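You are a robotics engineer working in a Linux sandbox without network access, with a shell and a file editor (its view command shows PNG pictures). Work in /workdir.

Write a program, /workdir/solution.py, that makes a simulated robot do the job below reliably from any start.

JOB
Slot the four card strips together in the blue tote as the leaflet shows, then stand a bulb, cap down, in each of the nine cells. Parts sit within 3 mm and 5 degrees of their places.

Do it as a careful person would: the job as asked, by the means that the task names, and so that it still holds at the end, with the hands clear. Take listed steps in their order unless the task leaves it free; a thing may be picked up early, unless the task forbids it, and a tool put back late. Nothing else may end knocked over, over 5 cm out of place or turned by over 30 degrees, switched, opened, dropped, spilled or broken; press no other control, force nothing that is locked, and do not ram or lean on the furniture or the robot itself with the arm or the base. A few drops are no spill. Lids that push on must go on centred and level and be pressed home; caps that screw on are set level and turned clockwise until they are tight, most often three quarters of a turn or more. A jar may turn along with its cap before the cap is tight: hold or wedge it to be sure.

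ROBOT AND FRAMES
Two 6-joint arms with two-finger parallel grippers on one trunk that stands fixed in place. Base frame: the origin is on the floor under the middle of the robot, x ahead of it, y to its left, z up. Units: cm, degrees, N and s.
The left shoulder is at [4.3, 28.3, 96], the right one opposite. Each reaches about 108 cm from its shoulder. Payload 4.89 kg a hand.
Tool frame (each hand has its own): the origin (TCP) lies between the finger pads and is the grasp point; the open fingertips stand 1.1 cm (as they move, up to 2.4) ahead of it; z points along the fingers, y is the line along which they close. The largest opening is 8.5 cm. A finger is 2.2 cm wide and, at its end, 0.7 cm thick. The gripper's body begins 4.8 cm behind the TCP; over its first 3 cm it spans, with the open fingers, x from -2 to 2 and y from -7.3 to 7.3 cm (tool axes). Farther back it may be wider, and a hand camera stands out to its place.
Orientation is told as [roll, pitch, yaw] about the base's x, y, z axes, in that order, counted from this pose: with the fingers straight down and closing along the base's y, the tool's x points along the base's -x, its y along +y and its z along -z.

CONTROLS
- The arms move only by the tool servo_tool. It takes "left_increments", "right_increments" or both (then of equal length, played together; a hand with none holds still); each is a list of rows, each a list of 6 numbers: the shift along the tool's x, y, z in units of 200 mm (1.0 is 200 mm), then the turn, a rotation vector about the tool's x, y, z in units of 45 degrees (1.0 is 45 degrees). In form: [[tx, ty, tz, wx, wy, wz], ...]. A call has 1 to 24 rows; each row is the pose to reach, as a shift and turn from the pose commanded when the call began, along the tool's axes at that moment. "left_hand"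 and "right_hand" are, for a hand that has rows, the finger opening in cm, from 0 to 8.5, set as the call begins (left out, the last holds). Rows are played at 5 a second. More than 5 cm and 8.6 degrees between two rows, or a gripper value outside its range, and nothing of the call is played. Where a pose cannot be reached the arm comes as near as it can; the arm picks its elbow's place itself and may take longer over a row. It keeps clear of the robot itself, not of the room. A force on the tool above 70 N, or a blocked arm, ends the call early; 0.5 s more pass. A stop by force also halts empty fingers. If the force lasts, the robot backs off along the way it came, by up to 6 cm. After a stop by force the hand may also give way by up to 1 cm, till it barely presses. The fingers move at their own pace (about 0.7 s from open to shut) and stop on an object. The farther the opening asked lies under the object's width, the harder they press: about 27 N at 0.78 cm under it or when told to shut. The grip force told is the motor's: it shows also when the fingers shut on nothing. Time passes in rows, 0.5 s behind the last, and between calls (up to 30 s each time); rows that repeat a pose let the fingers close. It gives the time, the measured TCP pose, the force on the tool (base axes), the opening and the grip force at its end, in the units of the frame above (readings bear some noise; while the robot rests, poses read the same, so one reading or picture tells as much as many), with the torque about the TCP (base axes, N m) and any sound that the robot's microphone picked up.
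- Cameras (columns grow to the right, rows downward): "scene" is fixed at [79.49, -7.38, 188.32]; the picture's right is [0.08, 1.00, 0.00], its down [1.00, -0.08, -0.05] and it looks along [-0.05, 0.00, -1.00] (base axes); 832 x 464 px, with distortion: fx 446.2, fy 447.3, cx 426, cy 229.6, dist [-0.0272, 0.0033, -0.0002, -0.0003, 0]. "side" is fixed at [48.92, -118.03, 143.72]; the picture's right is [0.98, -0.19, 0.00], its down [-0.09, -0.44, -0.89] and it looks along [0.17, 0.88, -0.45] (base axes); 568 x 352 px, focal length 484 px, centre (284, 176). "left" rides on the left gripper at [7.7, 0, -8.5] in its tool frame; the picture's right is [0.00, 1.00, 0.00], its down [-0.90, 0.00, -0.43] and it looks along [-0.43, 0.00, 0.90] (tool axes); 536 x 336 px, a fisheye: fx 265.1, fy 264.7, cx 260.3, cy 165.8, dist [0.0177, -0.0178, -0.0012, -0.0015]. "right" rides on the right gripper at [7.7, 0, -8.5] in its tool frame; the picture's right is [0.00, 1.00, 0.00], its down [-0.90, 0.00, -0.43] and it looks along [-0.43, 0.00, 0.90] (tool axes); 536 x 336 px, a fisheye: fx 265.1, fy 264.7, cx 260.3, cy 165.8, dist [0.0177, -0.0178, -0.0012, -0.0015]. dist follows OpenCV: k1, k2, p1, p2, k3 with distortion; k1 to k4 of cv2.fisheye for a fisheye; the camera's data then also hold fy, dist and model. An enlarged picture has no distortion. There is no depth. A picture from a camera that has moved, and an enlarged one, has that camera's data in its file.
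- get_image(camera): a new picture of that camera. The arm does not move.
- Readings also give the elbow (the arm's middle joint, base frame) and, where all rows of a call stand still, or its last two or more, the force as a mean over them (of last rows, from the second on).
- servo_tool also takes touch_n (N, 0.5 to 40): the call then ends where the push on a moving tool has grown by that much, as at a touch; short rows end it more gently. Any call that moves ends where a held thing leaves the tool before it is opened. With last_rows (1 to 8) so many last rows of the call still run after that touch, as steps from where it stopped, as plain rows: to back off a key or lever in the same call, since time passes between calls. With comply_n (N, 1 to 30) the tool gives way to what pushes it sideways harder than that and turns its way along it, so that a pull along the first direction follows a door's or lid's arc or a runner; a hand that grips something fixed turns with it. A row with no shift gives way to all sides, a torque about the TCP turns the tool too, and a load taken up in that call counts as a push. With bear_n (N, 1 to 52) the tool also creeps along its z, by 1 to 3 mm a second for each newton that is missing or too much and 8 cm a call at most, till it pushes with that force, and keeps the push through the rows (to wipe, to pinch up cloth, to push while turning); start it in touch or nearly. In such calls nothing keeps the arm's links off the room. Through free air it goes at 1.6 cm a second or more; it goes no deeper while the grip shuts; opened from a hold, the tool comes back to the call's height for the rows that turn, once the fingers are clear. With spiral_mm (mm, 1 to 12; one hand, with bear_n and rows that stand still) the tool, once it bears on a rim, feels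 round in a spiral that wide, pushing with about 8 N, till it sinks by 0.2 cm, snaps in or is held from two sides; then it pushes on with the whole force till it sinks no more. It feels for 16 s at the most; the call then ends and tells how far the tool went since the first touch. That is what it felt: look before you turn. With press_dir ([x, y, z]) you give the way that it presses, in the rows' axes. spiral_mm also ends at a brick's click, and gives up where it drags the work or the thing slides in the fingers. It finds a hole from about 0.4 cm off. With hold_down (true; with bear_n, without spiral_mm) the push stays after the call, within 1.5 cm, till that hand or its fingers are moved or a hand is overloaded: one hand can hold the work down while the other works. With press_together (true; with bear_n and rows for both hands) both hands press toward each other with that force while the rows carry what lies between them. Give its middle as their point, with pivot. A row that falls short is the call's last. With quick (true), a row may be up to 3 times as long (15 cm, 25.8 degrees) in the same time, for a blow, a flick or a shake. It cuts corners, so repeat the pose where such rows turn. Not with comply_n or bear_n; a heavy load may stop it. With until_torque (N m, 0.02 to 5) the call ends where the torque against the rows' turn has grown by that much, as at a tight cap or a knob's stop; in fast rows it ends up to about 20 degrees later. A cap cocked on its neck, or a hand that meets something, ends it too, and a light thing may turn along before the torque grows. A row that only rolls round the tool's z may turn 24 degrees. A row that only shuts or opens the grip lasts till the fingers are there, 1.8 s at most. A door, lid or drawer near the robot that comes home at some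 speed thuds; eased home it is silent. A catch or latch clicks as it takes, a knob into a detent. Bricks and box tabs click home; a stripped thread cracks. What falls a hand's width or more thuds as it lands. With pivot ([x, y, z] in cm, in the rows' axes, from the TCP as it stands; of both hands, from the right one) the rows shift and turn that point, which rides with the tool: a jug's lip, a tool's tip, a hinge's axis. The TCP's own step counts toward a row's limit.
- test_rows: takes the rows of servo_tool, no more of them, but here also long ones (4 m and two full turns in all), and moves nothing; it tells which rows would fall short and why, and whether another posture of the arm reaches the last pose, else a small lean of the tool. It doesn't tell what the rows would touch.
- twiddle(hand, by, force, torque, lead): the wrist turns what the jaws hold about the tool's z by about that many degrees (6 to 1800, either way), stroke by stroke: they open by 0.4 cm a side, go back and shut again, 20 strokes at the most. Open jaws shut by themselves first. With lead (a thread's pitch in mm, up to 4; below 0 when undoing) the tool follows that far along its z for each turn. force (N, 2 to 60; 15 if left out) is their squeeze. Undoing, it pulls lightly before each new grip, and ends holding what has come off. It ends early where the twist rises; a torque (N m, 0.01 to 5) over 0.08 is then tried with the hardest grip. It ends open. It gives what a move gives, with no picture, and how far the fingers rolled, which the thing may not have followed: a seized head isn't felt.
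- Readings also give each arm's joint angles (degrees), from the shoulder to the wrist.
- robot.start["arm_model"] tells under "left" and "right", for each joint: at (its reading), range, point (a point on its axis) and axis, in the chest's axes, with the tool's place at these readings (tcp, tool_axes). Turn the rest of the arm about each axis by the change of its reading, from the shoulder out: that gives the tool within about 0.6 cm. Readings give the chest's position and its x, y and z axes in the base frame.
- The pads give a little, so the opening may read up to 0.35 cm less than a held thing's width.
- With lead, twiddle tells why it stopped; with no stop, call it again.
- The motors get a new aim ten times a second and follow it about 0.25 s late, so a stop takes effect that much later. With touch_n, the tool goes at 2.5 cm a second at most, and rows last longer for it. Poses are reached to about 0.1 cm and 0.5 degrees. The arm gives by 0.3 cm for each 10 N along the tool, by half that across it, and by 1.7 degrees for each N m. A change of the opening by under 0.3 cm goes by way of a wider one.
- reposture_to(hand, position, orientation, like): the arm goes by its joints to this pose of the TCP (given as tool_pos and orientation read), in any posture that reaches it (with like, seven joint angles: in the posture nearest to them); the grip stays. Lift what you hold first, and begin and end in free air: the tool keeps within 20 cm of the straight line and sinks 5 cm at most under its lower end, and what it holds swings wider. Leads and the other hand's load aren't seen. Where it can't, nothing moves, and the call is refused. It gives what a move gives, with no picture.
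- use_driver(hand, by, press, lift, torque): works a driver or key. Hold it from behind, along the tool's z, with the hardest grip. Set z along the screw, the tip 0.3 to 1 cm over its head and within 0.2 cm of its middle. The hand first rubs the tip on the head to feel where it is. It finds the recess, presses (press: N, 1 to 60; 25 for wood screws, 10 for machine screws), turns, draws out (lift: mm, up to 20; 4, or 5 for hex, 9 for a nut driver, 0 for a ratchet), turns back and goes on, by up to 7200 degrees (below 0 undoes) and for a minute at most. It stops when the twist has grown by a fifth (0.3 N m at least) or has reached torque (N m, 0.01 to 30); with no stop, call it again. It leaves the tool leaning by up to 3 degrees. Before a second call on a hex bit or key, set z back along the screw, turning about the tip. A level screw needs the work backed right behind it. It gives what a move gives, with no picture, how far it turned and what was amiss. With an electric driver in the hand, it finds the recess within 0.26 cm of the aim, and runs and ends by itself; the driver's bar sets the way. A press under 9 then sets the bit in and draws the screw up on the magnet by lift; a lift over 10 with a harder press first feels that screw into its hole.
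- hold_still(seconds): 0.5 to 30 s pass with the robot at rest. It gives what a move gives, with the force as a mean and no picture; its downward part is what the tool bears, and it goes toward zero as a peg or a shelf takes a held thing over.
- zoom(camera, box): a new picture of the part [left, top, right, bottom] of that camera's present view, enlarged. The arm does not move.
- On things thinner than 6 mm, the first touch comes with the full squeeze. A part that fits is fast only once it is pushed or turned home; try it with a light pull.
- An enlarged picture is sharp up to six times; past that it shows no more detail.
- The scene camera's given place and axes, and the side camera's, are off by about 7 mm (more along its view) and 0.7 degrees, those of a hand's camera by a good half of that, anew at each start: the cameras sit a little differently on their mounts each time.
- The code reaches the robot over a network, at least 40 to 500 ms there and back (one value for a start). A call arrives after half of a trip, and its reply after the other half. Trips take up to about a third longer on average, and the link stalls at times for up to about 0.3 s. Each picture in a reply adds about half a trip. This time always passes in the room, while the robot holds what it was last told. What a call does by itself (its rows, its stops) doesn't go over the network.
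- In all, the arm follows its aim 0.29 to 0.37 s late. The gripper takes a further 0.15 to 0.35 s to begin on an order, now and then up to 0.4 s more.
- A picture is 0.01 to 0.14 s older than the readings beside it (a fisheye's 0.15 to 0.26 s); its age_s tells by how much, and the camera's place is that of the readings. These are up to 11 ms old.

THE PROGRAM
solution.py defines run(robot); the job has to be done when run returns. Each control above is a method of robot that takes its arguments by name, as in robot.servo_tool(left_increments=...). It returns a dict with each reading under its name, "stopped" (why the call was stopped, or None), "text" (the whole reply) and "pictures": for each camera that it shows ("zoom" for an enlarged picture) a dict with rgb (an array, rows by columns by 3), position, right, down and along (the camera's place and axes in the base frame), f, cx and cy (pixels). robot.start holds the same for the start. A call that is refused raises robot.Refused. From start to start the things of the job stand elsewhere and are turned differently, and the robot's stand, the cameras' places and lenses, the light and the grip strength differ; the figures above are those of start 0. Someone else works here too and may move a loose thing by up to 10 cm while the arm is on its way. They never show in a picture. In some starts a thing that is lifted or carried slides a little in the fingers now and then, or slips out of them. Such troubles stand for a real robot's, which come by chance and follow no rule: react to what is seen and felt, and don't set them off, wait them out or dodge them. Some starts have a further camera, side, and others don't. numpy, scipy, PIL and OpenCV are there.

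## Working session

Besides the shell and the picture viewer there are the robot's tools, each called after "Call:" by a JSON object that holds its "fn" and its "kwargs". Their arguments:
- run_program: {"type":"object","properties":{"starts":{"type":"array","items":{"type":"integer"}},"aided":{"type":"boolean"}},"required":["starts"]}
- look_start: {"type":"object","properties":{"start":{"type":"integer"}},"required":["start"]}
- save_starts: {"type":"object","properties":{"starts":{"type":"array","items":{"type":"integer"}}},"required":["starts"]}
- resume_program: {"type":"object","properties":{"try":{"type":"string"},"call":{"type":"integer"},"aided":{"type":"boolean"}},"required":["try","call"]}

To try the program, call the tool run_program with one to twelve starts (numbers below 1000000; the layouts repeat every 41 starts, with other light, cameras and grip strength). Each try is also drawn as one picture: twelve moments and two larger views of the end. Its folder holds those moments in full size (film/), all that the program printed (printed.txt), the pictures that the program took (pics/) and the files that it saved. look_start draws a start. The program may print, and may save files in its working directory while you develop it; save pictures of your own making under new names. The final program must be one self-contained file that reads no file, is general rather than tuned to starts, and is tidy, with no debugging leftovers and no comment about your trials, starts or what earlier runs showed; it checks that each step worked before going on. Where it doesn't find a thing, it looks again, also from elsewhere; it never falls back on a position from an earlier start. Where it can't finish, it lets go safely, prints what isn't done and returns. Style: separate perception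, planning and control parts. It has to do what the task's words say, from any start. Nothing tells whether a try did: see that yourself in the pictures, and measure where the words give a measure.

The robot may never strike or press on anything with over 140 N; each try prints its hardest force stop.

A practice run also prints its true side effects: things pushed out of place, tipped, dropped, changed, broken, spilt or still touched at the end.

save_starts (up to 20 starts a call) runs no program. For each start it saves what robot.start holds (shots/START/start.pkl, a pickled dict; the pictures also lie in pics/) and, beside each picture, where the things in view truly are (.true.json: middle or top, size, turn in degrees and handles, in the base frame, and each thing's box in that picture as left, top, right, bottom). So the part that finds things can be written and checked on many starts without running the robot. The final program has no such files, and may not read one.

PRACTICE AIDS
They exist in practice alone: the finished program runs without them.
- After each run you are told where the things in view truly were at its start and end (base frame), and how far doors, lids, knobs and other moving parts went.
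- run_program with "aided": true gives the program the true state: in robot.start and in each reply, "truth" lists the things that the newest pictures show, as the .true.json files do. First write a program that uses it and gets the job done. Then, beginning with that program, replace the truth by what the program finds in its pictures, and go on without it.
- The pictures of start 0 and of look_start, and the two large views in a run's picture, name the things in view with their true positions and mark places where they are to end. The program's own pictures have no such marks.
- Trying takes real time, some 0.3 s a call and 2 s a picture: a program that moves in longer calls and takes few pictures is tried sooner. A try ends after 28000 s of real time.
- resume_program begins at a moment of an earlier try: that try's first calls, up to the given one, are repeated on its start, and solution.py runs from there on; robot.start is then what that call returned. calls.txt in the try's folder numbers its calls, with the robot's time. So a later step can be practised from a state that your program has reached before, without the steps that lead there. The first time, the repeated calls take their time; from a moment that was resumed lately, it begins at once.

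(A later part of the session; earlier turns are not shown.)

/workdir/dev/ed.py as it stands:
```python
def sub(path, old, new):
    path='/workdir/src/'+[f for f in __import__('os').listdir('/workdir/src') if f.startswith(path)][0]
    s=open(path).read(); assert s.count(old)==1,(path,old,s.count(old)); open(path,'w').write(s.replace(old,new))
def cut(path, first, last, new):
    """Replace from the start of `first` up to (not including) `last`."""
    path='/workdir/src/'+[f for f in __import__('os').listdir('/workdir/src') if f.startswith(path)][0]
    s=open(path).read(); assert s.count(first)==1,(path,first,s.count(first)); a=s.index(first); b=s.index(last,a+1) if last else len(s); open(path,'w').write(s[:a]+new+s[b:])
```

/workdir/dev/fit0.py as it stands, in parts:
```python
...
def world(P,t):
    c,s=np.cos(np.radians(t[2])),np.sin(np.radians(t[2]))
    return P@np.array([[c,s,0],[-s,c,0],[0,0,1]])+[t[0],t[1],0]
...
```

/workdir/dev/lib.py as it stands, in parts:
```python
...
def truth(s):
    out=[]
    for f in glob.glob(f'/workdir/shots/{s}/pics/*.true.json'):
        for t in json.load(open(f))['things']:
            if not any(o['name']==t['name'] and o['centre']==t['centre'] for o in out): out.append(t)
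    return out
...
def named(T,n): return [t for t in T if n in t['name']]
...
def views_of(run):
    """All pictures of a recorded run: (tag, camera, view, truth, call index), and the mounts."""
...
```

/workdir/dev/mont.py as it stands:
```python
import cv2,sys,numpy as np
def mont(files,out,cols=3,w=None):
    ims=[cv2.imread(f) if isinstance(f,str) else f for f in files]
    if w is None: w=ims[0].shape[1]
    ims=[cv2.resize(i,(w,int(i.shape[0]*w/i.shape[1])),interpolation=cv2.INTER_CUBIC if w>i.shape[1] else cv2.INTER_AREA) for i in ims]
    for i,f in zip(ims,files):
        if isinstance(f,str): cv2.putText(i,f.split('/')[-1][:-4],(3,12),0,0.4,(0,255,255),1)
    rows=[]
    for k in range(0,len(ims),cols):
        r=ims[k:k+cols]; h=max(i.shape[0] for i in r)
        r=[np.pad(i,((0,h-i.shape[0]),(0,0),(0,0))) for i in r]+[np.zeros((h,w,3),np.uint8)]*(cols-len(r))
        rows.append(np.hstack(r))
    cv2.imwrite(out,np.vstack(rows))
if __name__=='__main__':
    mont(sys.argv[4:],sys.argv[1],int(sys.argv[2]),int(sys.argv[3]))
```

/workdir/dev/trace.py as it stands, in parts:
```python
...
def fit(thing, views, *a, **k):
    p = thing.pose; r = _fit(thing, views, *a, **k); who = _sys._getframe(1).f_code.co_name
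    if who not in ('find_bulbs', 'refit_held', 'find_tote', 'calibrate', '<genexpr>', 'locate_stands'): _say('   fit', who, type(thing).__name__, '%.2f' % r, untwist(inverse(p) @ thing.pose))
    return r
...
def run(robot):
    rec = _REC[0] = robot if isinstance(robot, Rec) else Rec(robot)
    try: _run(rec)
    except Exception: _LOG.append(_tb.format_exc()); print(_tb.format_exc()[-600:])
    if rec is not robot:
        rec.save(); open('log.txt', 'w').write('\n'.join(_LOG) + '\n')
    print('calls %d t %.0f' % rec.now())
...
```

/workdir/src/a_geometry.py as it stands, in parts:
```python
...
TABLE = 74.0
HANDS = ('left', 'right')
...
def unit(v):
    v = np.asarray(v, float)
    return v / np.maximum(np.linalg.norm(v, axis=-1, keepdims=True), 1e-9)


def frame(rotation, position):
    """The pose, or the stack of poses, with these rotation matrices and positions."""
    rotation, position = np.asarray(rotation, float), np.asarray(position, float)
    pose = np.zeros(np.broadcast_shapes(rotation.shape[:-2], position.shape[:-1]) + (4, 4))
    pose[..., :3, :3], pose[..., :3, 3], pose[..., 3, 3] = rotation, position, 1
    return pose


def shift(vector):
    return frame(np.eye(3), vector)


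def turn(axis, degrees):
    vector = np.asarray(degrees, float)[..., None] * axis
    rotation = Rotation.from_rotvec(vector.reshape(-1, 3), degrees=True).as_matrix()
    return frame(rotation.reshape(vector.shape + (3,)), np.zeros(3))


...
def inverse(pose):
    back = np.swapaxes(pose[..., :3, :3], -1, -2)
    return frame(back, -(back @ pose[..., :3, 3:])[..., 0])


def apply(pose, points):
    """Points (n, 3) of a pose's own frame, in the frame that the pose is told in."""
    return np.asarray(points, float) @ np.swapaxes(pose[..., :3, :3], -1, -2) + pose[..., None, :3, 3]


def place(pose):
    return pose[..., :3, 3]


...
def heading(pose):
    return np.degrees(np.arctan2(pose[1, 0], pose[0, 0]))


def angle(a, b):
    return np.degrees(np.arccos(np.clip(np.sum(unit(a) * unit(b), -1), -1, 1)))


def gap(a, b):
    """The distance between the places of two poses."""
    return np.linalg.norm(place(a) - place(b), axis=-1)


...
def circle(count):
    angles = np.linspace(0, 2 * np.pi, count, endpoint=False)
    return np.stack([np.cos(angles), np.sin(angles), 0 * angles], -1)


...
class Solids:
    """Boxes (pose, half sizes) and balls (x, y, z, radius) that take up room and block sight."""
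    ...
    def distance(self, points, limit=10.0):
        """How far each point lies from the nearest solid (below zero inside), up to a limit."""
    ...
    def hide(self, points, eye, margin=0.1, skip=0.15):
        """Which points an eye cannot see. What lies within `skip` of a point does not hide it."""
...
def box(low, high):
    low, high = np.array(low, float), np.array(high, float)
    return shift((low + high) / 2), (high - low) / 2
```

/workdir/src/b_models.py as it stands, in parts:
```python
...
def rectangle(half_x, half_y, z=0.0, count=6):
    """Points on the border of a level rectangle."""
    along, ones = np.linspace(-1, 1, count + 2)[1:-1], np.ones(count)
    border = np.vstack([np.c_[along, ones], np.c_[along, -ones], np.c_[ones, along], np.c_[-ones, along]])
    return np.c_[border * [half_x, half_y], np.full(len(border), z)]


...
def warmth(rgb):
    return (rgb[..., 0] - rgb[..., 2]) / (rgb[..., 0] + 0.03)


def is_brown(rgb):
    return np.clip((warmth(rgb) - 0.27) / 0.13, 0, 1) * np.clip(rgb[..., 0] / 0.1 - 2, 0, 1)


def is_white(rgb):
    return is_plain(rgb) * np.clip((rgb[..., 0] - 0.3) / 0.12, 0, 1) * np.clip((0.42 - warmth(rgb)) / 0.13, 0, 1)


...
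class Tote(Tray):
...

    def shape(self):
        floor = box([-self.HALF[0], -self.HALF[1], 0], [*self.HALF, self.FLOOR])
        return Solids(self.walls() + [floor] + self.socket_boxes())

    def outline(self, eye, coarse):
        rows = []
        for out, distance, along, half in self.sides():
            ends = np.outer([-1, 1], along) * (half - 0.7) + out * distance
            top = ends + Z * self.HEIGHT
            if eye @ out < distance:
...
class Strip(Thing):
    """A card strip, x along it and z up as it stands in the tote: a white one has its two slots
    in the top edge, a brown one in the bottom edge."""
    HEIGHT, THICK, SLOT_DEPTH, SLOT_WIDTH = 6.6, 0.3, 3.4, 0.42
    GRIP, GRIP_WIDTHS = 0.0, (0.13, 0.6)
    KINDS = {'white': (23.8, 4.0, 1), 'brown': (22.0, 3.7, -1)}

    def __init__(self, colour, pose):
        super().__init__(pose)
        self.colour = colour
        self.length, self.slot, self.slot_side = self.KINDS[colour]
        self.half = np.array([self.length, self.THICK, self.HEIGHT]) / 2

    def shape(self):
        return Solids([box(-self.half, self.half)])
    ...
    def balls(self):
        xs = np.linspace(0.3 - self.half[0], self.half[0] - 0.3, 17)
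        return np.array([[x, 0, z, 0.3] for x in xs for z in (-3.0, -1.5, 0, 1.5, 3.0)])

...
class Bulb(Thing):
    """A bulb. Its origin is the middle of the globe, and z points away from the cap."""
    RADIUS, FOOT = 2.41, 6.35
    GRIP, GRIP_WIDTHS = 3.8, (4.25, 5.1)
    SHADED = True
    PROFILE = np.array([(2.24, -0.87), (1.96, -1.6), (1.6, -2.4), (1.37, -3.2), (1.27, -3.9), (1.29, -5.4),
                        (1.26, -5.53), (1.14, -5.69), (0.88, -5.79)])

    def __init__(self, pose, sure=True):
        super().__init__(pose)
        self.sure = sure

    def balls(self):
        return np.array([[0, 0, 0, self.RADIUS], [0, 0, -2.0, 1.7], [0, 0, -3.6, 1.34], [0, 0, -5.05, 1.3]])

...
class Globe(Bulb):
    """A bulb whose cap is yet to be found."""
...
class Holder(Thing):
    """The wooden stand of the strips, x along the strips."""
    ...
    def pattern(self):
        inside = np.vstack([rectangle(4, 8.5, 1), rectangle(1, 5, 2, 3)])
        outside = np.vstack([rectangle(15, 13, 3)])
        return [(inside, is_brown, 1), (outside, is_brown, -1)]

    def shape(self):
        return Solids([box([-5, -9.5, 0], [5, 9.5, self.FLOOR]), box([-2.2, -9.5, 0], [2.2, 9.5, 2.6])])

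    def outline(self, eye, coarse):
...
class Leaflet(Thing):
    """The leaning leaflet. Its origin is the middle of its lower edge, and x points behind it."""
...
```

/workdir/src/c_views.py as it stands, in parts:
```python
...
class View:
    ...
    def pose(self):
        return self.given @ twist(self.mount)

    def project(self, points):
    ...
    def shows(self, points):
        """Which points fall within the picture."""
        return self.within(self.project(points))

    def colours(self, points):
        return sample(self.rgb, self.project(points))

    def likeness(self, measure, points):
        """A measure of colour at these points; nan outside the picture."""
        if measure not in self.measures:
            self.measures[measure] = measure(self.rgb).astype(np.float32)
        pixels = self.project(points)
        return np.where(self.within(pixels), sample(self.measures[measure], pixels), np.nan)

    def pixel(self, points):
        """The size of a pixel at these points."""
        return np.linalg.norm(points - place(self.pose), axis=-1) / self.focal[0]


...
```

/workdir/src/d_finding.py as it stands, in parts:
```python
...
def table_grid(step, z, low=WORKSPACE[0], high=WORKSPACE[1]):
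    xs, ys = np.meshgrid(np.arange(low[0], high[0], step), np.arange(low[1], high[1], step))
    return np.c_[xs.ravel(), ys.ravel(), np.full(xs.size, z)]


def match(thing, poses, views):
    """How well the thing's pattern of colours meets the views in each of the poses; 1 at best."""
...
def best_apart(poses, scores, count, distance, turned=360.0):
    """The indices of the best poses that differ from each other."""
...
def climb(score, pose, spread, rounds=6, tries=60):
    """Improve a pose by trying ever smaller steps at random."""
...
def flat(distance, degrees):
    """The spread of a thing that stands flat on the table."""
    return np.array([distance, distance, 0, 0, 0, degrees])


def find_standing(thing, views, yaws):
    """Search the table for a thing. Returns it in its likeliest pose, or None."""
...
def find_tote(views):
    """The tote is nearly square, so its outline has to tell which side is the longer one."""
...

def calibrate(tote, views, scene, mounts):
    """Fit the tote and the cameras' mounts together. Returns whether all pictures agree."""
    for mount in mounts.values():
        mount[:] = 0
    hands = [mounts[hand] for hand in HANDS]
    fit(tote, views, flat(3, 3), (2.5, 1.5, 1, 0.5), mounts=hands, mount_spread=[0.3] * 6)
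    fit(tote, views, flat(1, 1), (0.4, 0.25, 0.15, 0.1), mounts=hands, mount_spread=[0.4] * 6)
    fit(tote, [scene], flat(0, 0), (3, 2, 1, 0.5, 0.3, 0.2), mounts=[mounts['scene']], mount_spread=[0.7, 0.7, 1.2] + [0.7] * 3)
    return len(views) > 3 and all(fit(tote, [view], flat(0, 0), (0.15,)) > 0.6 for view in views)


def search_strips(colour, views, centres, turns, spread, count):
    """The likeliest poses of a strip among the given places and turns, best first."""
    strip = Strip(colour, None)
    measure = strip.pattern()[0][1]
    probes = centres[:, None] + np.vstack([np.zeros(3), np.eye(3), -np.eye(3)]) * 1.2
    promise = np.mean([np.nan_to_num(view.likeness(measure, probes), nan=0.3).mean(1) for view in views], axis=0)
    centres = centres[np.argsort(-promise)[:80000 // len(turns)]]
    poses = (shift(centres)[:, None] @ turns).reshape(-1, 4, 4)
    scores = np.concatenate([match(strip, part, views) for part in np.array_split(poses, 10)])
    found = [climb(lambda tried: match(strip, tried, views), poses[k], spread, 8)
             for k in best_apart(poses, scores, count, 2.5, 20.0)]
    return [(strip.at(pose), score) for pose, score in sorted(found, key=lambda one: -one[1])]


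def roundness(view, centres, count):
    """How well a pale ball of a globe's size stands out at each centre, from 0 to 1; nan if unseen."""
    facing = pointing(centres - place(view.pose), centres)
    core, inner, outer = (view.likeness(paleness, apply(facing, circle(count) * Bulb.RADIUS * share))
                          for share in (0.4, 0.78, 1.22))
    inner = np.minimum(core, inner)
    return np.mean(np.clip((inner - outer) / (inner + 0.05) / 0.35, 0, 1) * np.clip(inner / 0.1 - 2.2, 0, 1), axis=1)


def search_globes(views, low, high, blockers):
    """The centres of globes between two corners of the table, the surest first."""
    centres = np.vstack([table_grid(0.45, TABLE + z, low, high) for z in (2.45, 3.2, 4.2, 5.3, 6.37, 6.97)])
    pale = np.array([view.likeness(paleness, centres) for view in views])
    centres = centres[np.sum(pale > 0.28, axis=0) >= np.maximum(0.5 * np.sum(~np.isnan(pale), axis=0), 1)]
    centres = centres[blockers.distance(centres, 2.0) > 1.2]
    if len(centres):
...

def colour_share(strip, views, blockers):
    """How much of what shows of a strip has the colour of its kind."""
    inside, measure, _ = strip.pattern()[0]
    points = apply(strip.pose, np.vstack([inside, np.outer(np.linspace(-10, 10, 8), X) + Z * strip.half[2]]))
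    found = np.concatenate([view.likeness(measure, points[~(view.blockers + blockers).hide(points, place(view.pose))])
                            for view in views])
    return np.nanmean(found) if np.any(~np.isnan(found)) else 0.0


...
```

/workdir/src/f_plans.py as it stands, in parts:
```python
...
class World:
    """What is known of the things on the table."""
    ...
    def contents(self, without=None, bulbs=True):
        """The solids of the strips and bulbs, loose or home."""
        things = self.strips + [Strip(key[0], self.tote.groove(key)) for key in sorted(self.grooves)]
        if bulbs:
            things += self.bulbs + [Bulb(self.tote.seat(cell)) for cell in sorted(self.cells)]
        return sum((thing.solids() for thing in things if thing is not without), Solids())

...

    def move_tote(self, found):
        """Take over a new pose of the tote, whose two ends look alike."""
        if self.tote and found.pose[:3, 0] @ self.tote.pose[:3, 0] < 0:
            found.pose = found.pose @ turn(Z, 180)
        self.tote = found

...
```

```bash
cd /workdir/dev && python3 - <<'EOF'
from ed import *
# ---------- models
sub('b_',"def is_white(rgb):","""def is_wood(rgb):
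    return np.clip((warmth(rgb) - 0.15) / 0.12, 0, 1) * np.clip(rgb[..., 0] / 0.1 - 2, 0, 1)


def is_white(rgb):""")
sub('b_',"np.clip((warmth(rgb) - 0.27) / 0.13, 0, 1)","np.clip((warmth(rgb) - 0.25) / 0.12, 0, 1)")
sub('b_',"np.clip((0.42 - warmth(rgb)) / 0.13, 0, 1)","np.clip((0.39 - warmth(rgb)) / 0.12, 0, 1)")
sub('b_',"""        inside = np.vstack([rectangle(4, 8.5, 1), rectangle(1, 5, 2, 3)])
        outside = np.vstack([rectangle(15, 13, 3)])
        return [(inside, is_brown, 1), (outside, is_brown, -1)]
""","""        inside = np.vstack([rectangle(4, 8.5, 1), rectangle(1, 5, 2, 3)])
        return [(inside, is_wood, 1), (rectangle(15, 13, 3), is_plain, -0.6), (rectangle(6.2, 10.7, 0.8), is_wood, -0.4)]

    def slots(self):
        \"\"\"The poses of strips that stand in it.\"\"\"
        return self.pose @ shift([[0, k * self.PITCH, self.FLOOR + Strip.HEIGHT / 2] for k in (-1.5, -0.5, 0.5, 1.5)])
""")
sub('b_',"    GRIP, GRIP_WIDTHS = 0.0, (0.13, 0.6)\n","")
sub('b_',"    GRIP, GRIP_WIDTHS = 3.8, (4.25, 5.1)\n","")
sub('b_',"""    def shape(self):
        return Solids([box(-self.half, self.half)])

    def pattern(self):
        measure, upright = is_white if self.colour == 'white' else is_brown, turn(X, 90)
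        x, z = self.half[0], self.half[2]
        inside = np.vstack([rectangle(x - 0.6, z - 0.6, count=4), rectangle(x - 5, 0.9, count=2)])
        return [(apply(upright, inside), measure, 1), (apply(upright, rectangle(x + 0.8, z + 0.8, count=4)), measure, -1)]
""","""        self.measure = is_white if colour == 'white' else is_brown

    def shape(self):
        return Solids([box(-self.half, self.half)])

    def pattern(self):
        x, z = self.half[0], self.half[2]
        inside = np.vstack([rectangle(x - 0.6, z - 0.6, count=4), rectangle(x - 5, 0.9, count=2)])
        outside = rectangle(x + 0.8, z + 0.8, count=4)
        return [(inside[:, [0, 2, 1]], self.measure, 1), (outside[:, [0, 2, 1]], self.measure, -1)]
""")
sub('b_',"self.HEIGHT]) / 2\n\n        self.measure","self.HEIGHT]) / 2\n        self.measure")
# ---------- views
sub('c_',"""    def pixel(self, points):""",'''    def without(self, solids):
        """This view with what the solids and the arms cover counted as uncertain in every measure."""
        solids, mask = solids + self.blockers, np.zeros(self.rgb.shape[:2], np.uint8)
        lattice = np.array(list(itertools.product(np.linspace(-1, 1, 5), repeat=3)))
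        for at, half in solids.boxes:
            points = apply(at, lattice * half)
            points = points[angle(points - place(self.pose), self.pose[:3, 2]) < 75]
            if len(points):
                cv2.fillConvexPoly(mask, cv2.convexHull(self.project(points).round().astype(np.int32)), 1)
        for centre, radius in zip(solids.balls[:, :3], solids.balls[:, 3]):
            if (centre - place(self.pose)) @ self.pose[:3, 2] > 2 * radius:
                cv2.circle(mask, self.project(centre).round().astype(int).tolist(), int(radius / self.pixel(centre)), 1, -1)
        other = copy.copy(self)
        other.measures = {measure: np.where(mask, 0.3 * measure(self.rgb), measure(self.rgb)).astype(np.float32)
                          for measure in (is_white, is_brown)}
        return other

    def pixel(self, points):''')
# ---------- finding
cut('d_',"def calibrate(","def roundness(",'''def calibrate(tote, views, scene, mounts):
    """Fit the tote and the cameras' mounts together. Returns whether all pictures agree."""
    for mount in mounts.values():
        mount[:] = 0
    hands = [mounts[hand] for hand in HANDS]
    fit(tote, views, flat(3, 3), (2.5, 1.5, 1, 0.5), mounts=hands, mount_spread=[0.3] * 6)
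    fit(tote, views, flat(1, 1), (0.4, 0.25, 0.15, 0.1), mounts=hands, mount_spread=[0.4] * 6)
    seeming, _ = climb(lambda poses: match(tote, poses, [scene]), tote.pose, flat(1.5, 0.5))
    best, most = np.zeros(6), 0.0
    for guess in np.vstack([np.zeros(3), circle(6)]):
        scene.mount[:] = [*(place(tote.pose - seeming) + guess) @ scene.given[:3, :3], 0, 0, 0]
        support = fit(tote, [scene], flat(0, 0), (1, 0.5, 0.3, 0.2), mounts=[scene.mount], mount_spread=[0.7, 0.7, 1.2] + [0.7] * 3)
        if support > most + 0.02:
            best, most = scene.mount.copy(), support
    scene.mount[:] = best
    return len(views) > 3 and all(fit(tote, [view], flat(0, 0), (0.15,)) > 0.6 for view in views)


def find_holder(views, blockers):
    """The holder, with its outline fitted; or None."""
    rough = find_standing(Holder(None), views, range(-90, 90, 15))
    if rough is None:
        return None
    holders = [rough.at(rough.pose @ shift(0.8 * offset)) for offset in np.vstack([np.zeros(3), circle(4)])]
    return max(holders, key=lambda holder: fit(holder, views, flat(1, 4), (1.0, 0.6, 0.4, 0.2), blockers))


def find_spots(view):
    """Places that lie well within the table's edges."""
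    grid = table_grid(2.0, TABLE)
    green = grid[view.likeness(is_green, grid) > 0.9]
    if len(green) < 3:
        return green
    hull = cv2.convexHull(green[:, :2].astype(np.float32))
    return grid[[cv2.pointPolygonTest(hull, (x, y), True) > 9 for x, y, _ in grid]]


# ---- strips

def seen_colours(points, views, blockers, measure=None):
    """The colours, or a measure of them, at points: one row a view, nan where a point is not in sight."""
    rows = []
    for view in views:
        hidden = ~view.shows(points) | (view.blockers + blockers).hide(points, place(view.pose))
        rows.append(np.where(hidden[:, None], np.nan, view.likeness(measure, points)[:, None] if measure else view.colours(points)))
    return np.array(rows)


def known_mean(values):
    return np.nanmean(values) if np.any(~np.isnan(values)) else 0.0


def colour_share(strip, views, blockers):
    """How much of what shows of a strip has the colour of its kind."""
    points = np.vstack([strip.pattern()[0][0], np.outer(np.linspace(-10, 10, 8), X) + Z * strip.half[2]])
    return known_mean(seen_colours(apply(strip.pose, points), views, blockers, strip.measure))


def slot_contrast(strip, views, blockers):
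    """How much the colour in the slots differs from that of the card on both sides of them."""
    slots = np.array([[x, 0, strip.slot_side * z] for x in (-strip.slot, strip.slot) for z in (0.7, 1.3, 1.9, 2.5)])
    left, slot, right = (seen_colours(apply(strip.pose, slots + aside * X), views, blockers) for aside in (-0.8, 0, 0.8))
    return known_mean(np.linalg.norm(slot - (left + right) / 2, axis=-1) - np.linalg.norm(left - right, axis=-1) / 2)


def right_way_up(strip, views, blockers):
    """The strip, turned over if its slots show on the other side."""
    over = strip.at(strip.pose @ turn(X, 180))
    return over if slot_contrast(over, views, blockers) > slot_contrast(strip, views, blockers) + 0.02 else strip


def settle_strip(strip, views, blockers, spread):
    """Fit a strip from several starts along its length. Returns the best, and how sure it is."""
    tries = [strip.at(strip.pose @ shift(along * X)) for along in (0, -1.3, 1.3)]
    supports = [fit(tried, views, spread, (1.0, 0.6, 0.3, 0.2), blockers) for tried in tries]
    best = right_way_up(tries[np.argmax(supports)], views, blockers)
    support = fit(best, views, spread, (0.5, 0.3, 0.2, 0.12), blockers)
    return best, support * min(colour_share(best, views, blockers) / 0.6, 1)


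def find_racked_strips(missing, views, world):
    """The strips that stand in the holder; `missing` counts how many of each colour are sought."""
    fixed, spread = world.solids(), [1, 1, 0.1, 1, 0.2, 3]
    likely = []
    for slot in world.holder.slots():
        strip, sureness = max((settle_strip(Strip(colour, slot), views, fixed, spread) for colour in missing), key=lambda one: one[1])
        likely += [strip] if sureness > 0.35 else []
    found = [settle_strip(strip, views, sum((other.solids() for other in likely if other is not strip), fixed), spread) for strip in likely]
    found.sort(key=lambda one: -one[1])
    return [strip for colour, count in missing.items()
            for strip in [strip for strip, sureness in found if strip.colour == colour and sureness > 0.6][:count]]


def stray_patches(colour, view, world):
    """Places where a picture shows a strip's colour that no known thing accounts for."""
    grid = table_grid(2.0, TABLE + 2)
    grid = grid[np.linalg.norm(grid[:, None, :2] - world.spots[::3, :2], axis=2).min(1, initial=99) < 9]
    probes = grid[:, None] + np.vstack([circle(6) * 2, circle(8) * 4])
    scores = np.nan_to_num(view.without(world.known_colours()).likeness(Strip(colour, None).measure, probes)).mean(1)
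    return [grid[k] for k in best_apart(shift(grid), scores, 3, 18.0) if scores[k] > 0.3]


def strip_match(strip, poses, views):
    """Like `match`, but each view counts by how much of the strip's face it sees."""
    weights = np.array([np.abs(np.sum(poses[:, :3, 1] * unit(place(view.pose) - place(poses)), -1))
                        * view.shows(place(poses)) for view in views])
    return np.sum(weights * [match(strip, poses, [view]) for view in views], axis=0) / (weights.sum(0) + 0.4)


def find_stray_strip(colour, middle, views, world):
    """A strip that lies or leans in any way near a place; or None."""
    strip, fixed = Strip(colour, None), world.solids()
    masked = [view.without(world.known_colours()) for view in views]
    centres = np.vstack([table_grid(1.5, TABLE + z, middle[:2] - 16, middle[:2] + 16) for z in np.arange(0.2, 10, 1.4)])
    probes = centres[:, None] + np.vstack([np.zeros(3), np.eye(3), -np.eye(3)]) * 1.5
    promise = np.mean([np.nan_to_num(view.likeness(strip.measure, probes), nan=0.3).mean(1) for view in masked], axis=0)
    turns = np.array([turn(Z, yaw) @ turn(Y, pitch) @ turn(X, roll) for yaw in range(0, 180, 10)
                      for pitch in (-14, 0, 14) for roll in (-60, -30, 0, 30, 60, 90)])
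    poses = (shift(centres[np.argsort(-promise)[:450]])[:, None] @ turns).reshape(-1, 4, 4)
    corners = np.array(list(itertools.product((-1, 1), (0,), (-1, 1)))) * strip.half
    poses = poses[apply(poses, corners)[..., 2].min(1) > TABLE - 1.5]

    def score(tried):
        depth = np.maximum(-fixed.distance(apply(tried, strip.balls()[::4, :3]), 0.5), 0).max(1)
        return strip_match(strip, tried, masked) - 0.15 * depth

    scores = np.concatenate([strip_match(strip, part, masked) for part in np.array_split(poses, 12)])
    rough = sorted((climb(score, poses[k], [1.5, 0.8, 0.8, 12, 4, 4], 10, 100) for k in best_apart(poses, scores, 12, 2.5, 20.0)),
                   key=lambda one: -one[1])
    poses, scores = (np.array(column) for column in zip(*rough))
    found = [settle_strip(strip.at(poses[k]), views, fixed, [1.5, 1, 1, 10, 4, 4]) for k in best_apart(poses, scores, 5, 1.0, 8.0)]
    found = [one for one in found if strip_match(strip, one[0].pose[None], masked)[0] > 0.1]
    best, sureness = max(found, key=lambda one: one[1], default=(None, 0))
    return best if sureness > 0.55 else None


def is_home(strip, views, blockers):
    """Whether a strip is seen in this very pose."""
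    seen = strip.at(strip.pose)
    support = fit(seen, views, [0.1, 0.1, 1, 0.5, 3, 0.3], (1.0, 0.5, 0.25, 0.12), blockers)
    rise = np.abs(apply(inverse(strip.pose) @ seen.pose, np.outer([-1, 1], X) * strip.half[0])[:, 2]).max()
    return support > 0.5 and rise < 0.3 and colour_share(seen, views, blockers) > 0.35


# ---- bulbs

''')
cut('d_',"def colour_share(strip, views, blockers):\n    \"\"\"How much of what shows of a strip has the colour of its kind.\"\"\"\n    inside",None,'''# ---- checks at work

def still_there(thing, views, blockers):
    """Whether a thing is where it is thought to be. If so, its pose is refined."""
    if isinstance(thing, Strip):
        seen = thing.at(thing.pose)
        good = fit(seen, views, [0.2, 0.2, 0.15, 0.5, 0.3, 1.0], (0.6, 0.3, 0.15, 0.1), blockers) > 0.45
        good = good and colour_share(seen, views, blockers) > 0.3
    else:
        seen = Globe(shift(place(thing.pose)))
        good = fit(seen, views, [0.5, 0.5, 0.12, 0, 0, 0], (0.8, 0.4, 0.2, 0.1), blockers) > 0.55
        seen.pose = frame(thing.pose[:3, :3], place(seen.pose))
    if good and gap(seen.pose, thing.pose) < 0.8:
        thing.pose = seen.pose
        return True
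    return False


def refit_held(thing, tool, views, blockers):
    """Fit a held thing, which may have slid or swung between the pads. Returns it and its support."""
    closing = np.abs(tool[:3, 1] @ thing.pose[:3, :3])
    spread = np.r_[1.3 - 1.2 * closing, 2 + 7 * closing]
    if isinstance(thing, Bulb):
        spread[5] = 0
    elif closing[1] > 0.9:
        spread[[1, 3, 5]] = 0.05, 0.7, 0.5
    pad = tool @ shift(Z)
    best, most = thing, 0.0
    for swing in (0, 10, -10, 22, -22, 38, -38, 55, -55, 75, -75):
        tried = thing.at(pad @ turn(Y, swing) @ inverse(pad) @ thing.pose)
        support = fit(tried, views, spread, (1.2, 0.7, 0.4, 0.25, 0.15, 0.1), blockers)
        if support > most + 0.03:
            best, most = tried, support
        if most > 0.78:
            break
    return right_way_up(best, views, blockers) if isinstance(best, Strip) else best, most


''')
sub('f_',"    def move_tote(self",'''    def known_colours(self):
        """The solids of the known things whose colour is like a strip's."""
        return sum((thing.solids() for thing in (self.holder, self.leaflet) if thing), self.contents())

    def missing_strips(self):
        """How many strips of each colour are neither home nor found."""
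        return (collections.Counter(key[0] for key in Tote.GROOVES if key not in self.grooves)
                - collections.Counter(strip.colour for strip in self.strips))

    def move_tote(self''')
EOF
cat > t_rack.py <<'EOF'
from lib import *
def err(t,T):
    T=named(T,t.colour); b=min(T,key=lambda b:np.linalg.norm(place(t.pose)-b['centre'])); return f"{t.colour[0]}{np.linalg.norm(place(t.pose)-b['centre']):.2f}"+('!' if t.pose[2,2]<0 else '')
def first_survey(run):
    s=int(run.split('start')[1]); T=truth(s%41 if s>59 else s)
    if run.startswith('008'):
        V,M=views_of(run); sc=[v for v in V if v.tag=='scene'][0]; tv=[v for v in V if v.tag=='tote']; hv=[v for v in V if v.tag=='holder']
    else:
        V,M=views_of(run); sc,tv,hv=V[0],V[1:7],[v for v in V[7:9] if v.cam=='left']
    w=World(); w.tote=find_tote([sc]); ok=calibrate(w.tote,tv,sc,M); sup=fit(w.tote,[sc],flat(0,0),(.2,))
    w.leaflet=find_standing(Leaflet(None),[sc],range(-60,61,10)); S=named(T,'partition'); c=np.mean([t['centre'] for t in S],0)
    def herr(h): return None if h is None else (np.round(place(h.pose)-c,1)[:2].tolist(),round((heading(h.pose)-S[0]['yaw']+90)%180-90))
    t=time.time(); h0=find_holder([sc],Solids()); out=[run,ok,'%.2f'%sup,herr(h0)]
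    if hv:
        w.holder=find_holder(hv,Solids()); out+=[herr(w.holder)]
        out+=[err(x,T) for x in find_racked_strips(w.missing_strips(),hv+[sc],w)]
    print(*out,round(time.time()-t),flush=True)
if __name__=='__main__':
    for r in sys.argv[1:]: first_survey(r)
EOF
(python3 t_rack.py 008_start{0,2,3,7,10,11,12} > /tmp/a.txt 2>&1 & python3 t_rack.py 008_start14 011_start{1,10,24,33,36} > /tmp/b.txt 2>&1; wait; cat /tmp/a.txt /tmp/b.txt)
```

```text
008_start0 True 0.91 ([-0.4, 0.6], 0) ([-0.1, 0.2], 0) w0.12 w0.21 b0.16 b0.14 9
008_start2 True 0.94 ([-0.1, 0.5], 0) ([0.3, 1.2], 0) 6
008_start3 True 0.95 ([-0.3, 0.9], -1) ([-0.1, 0.2], 0) w0.14 w0.22 b0.17 b0.16 9
008_start7 True 0.94 ([-0.2, 0.1], 0) ([-0.2, -0.0], 0) w0.22 w0.18 b0.17 b0.17 9
008_start10 True 0.96 ([0.9, 2.8], 5) ([0.0, 0.2], 0) w0.08 w0.08 b0.17 b0.13 9
008_start11 True 0.97 ([-0.1, 0.1], 1) ([-0.1, 0.5], 0) w0.10 w0.17 b0.14 b0.20 9
008_start12 True 0.78 ([0.1, -0.1], 2) ([0.0, -0.1], 1) w0.16 w0.17 b0.14 b0.20 9
008_start14 True 0.94 ([0.0, 0.8], 1) ([-0.5, -1.4], 0) 6
011_start1 True 0.96 ([-0.1, 0.2], 0) ([-0.1, 0.0], 0) w0.08 w0.06 b0.09 b0.11 9
011_start10 True 0.96 ([0.9, 2.7], 5) ([-0.3, -1.6], 0) w0.22 b0.19 8
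011_start24 True 0.95 ([-0.1, 0.3], 0) ([0.1, 0.1], 0) w0.13 w0.13 b0.16 b0.18 9
011_start33 True 0.94 ([0.1, 0.1], 0) 0
011_start36 True 0.98 ([0.0, 0.0], 0) ([-0.1, -0.2], 0) w0.05 w0.21 b0.08 b0.16 8
```

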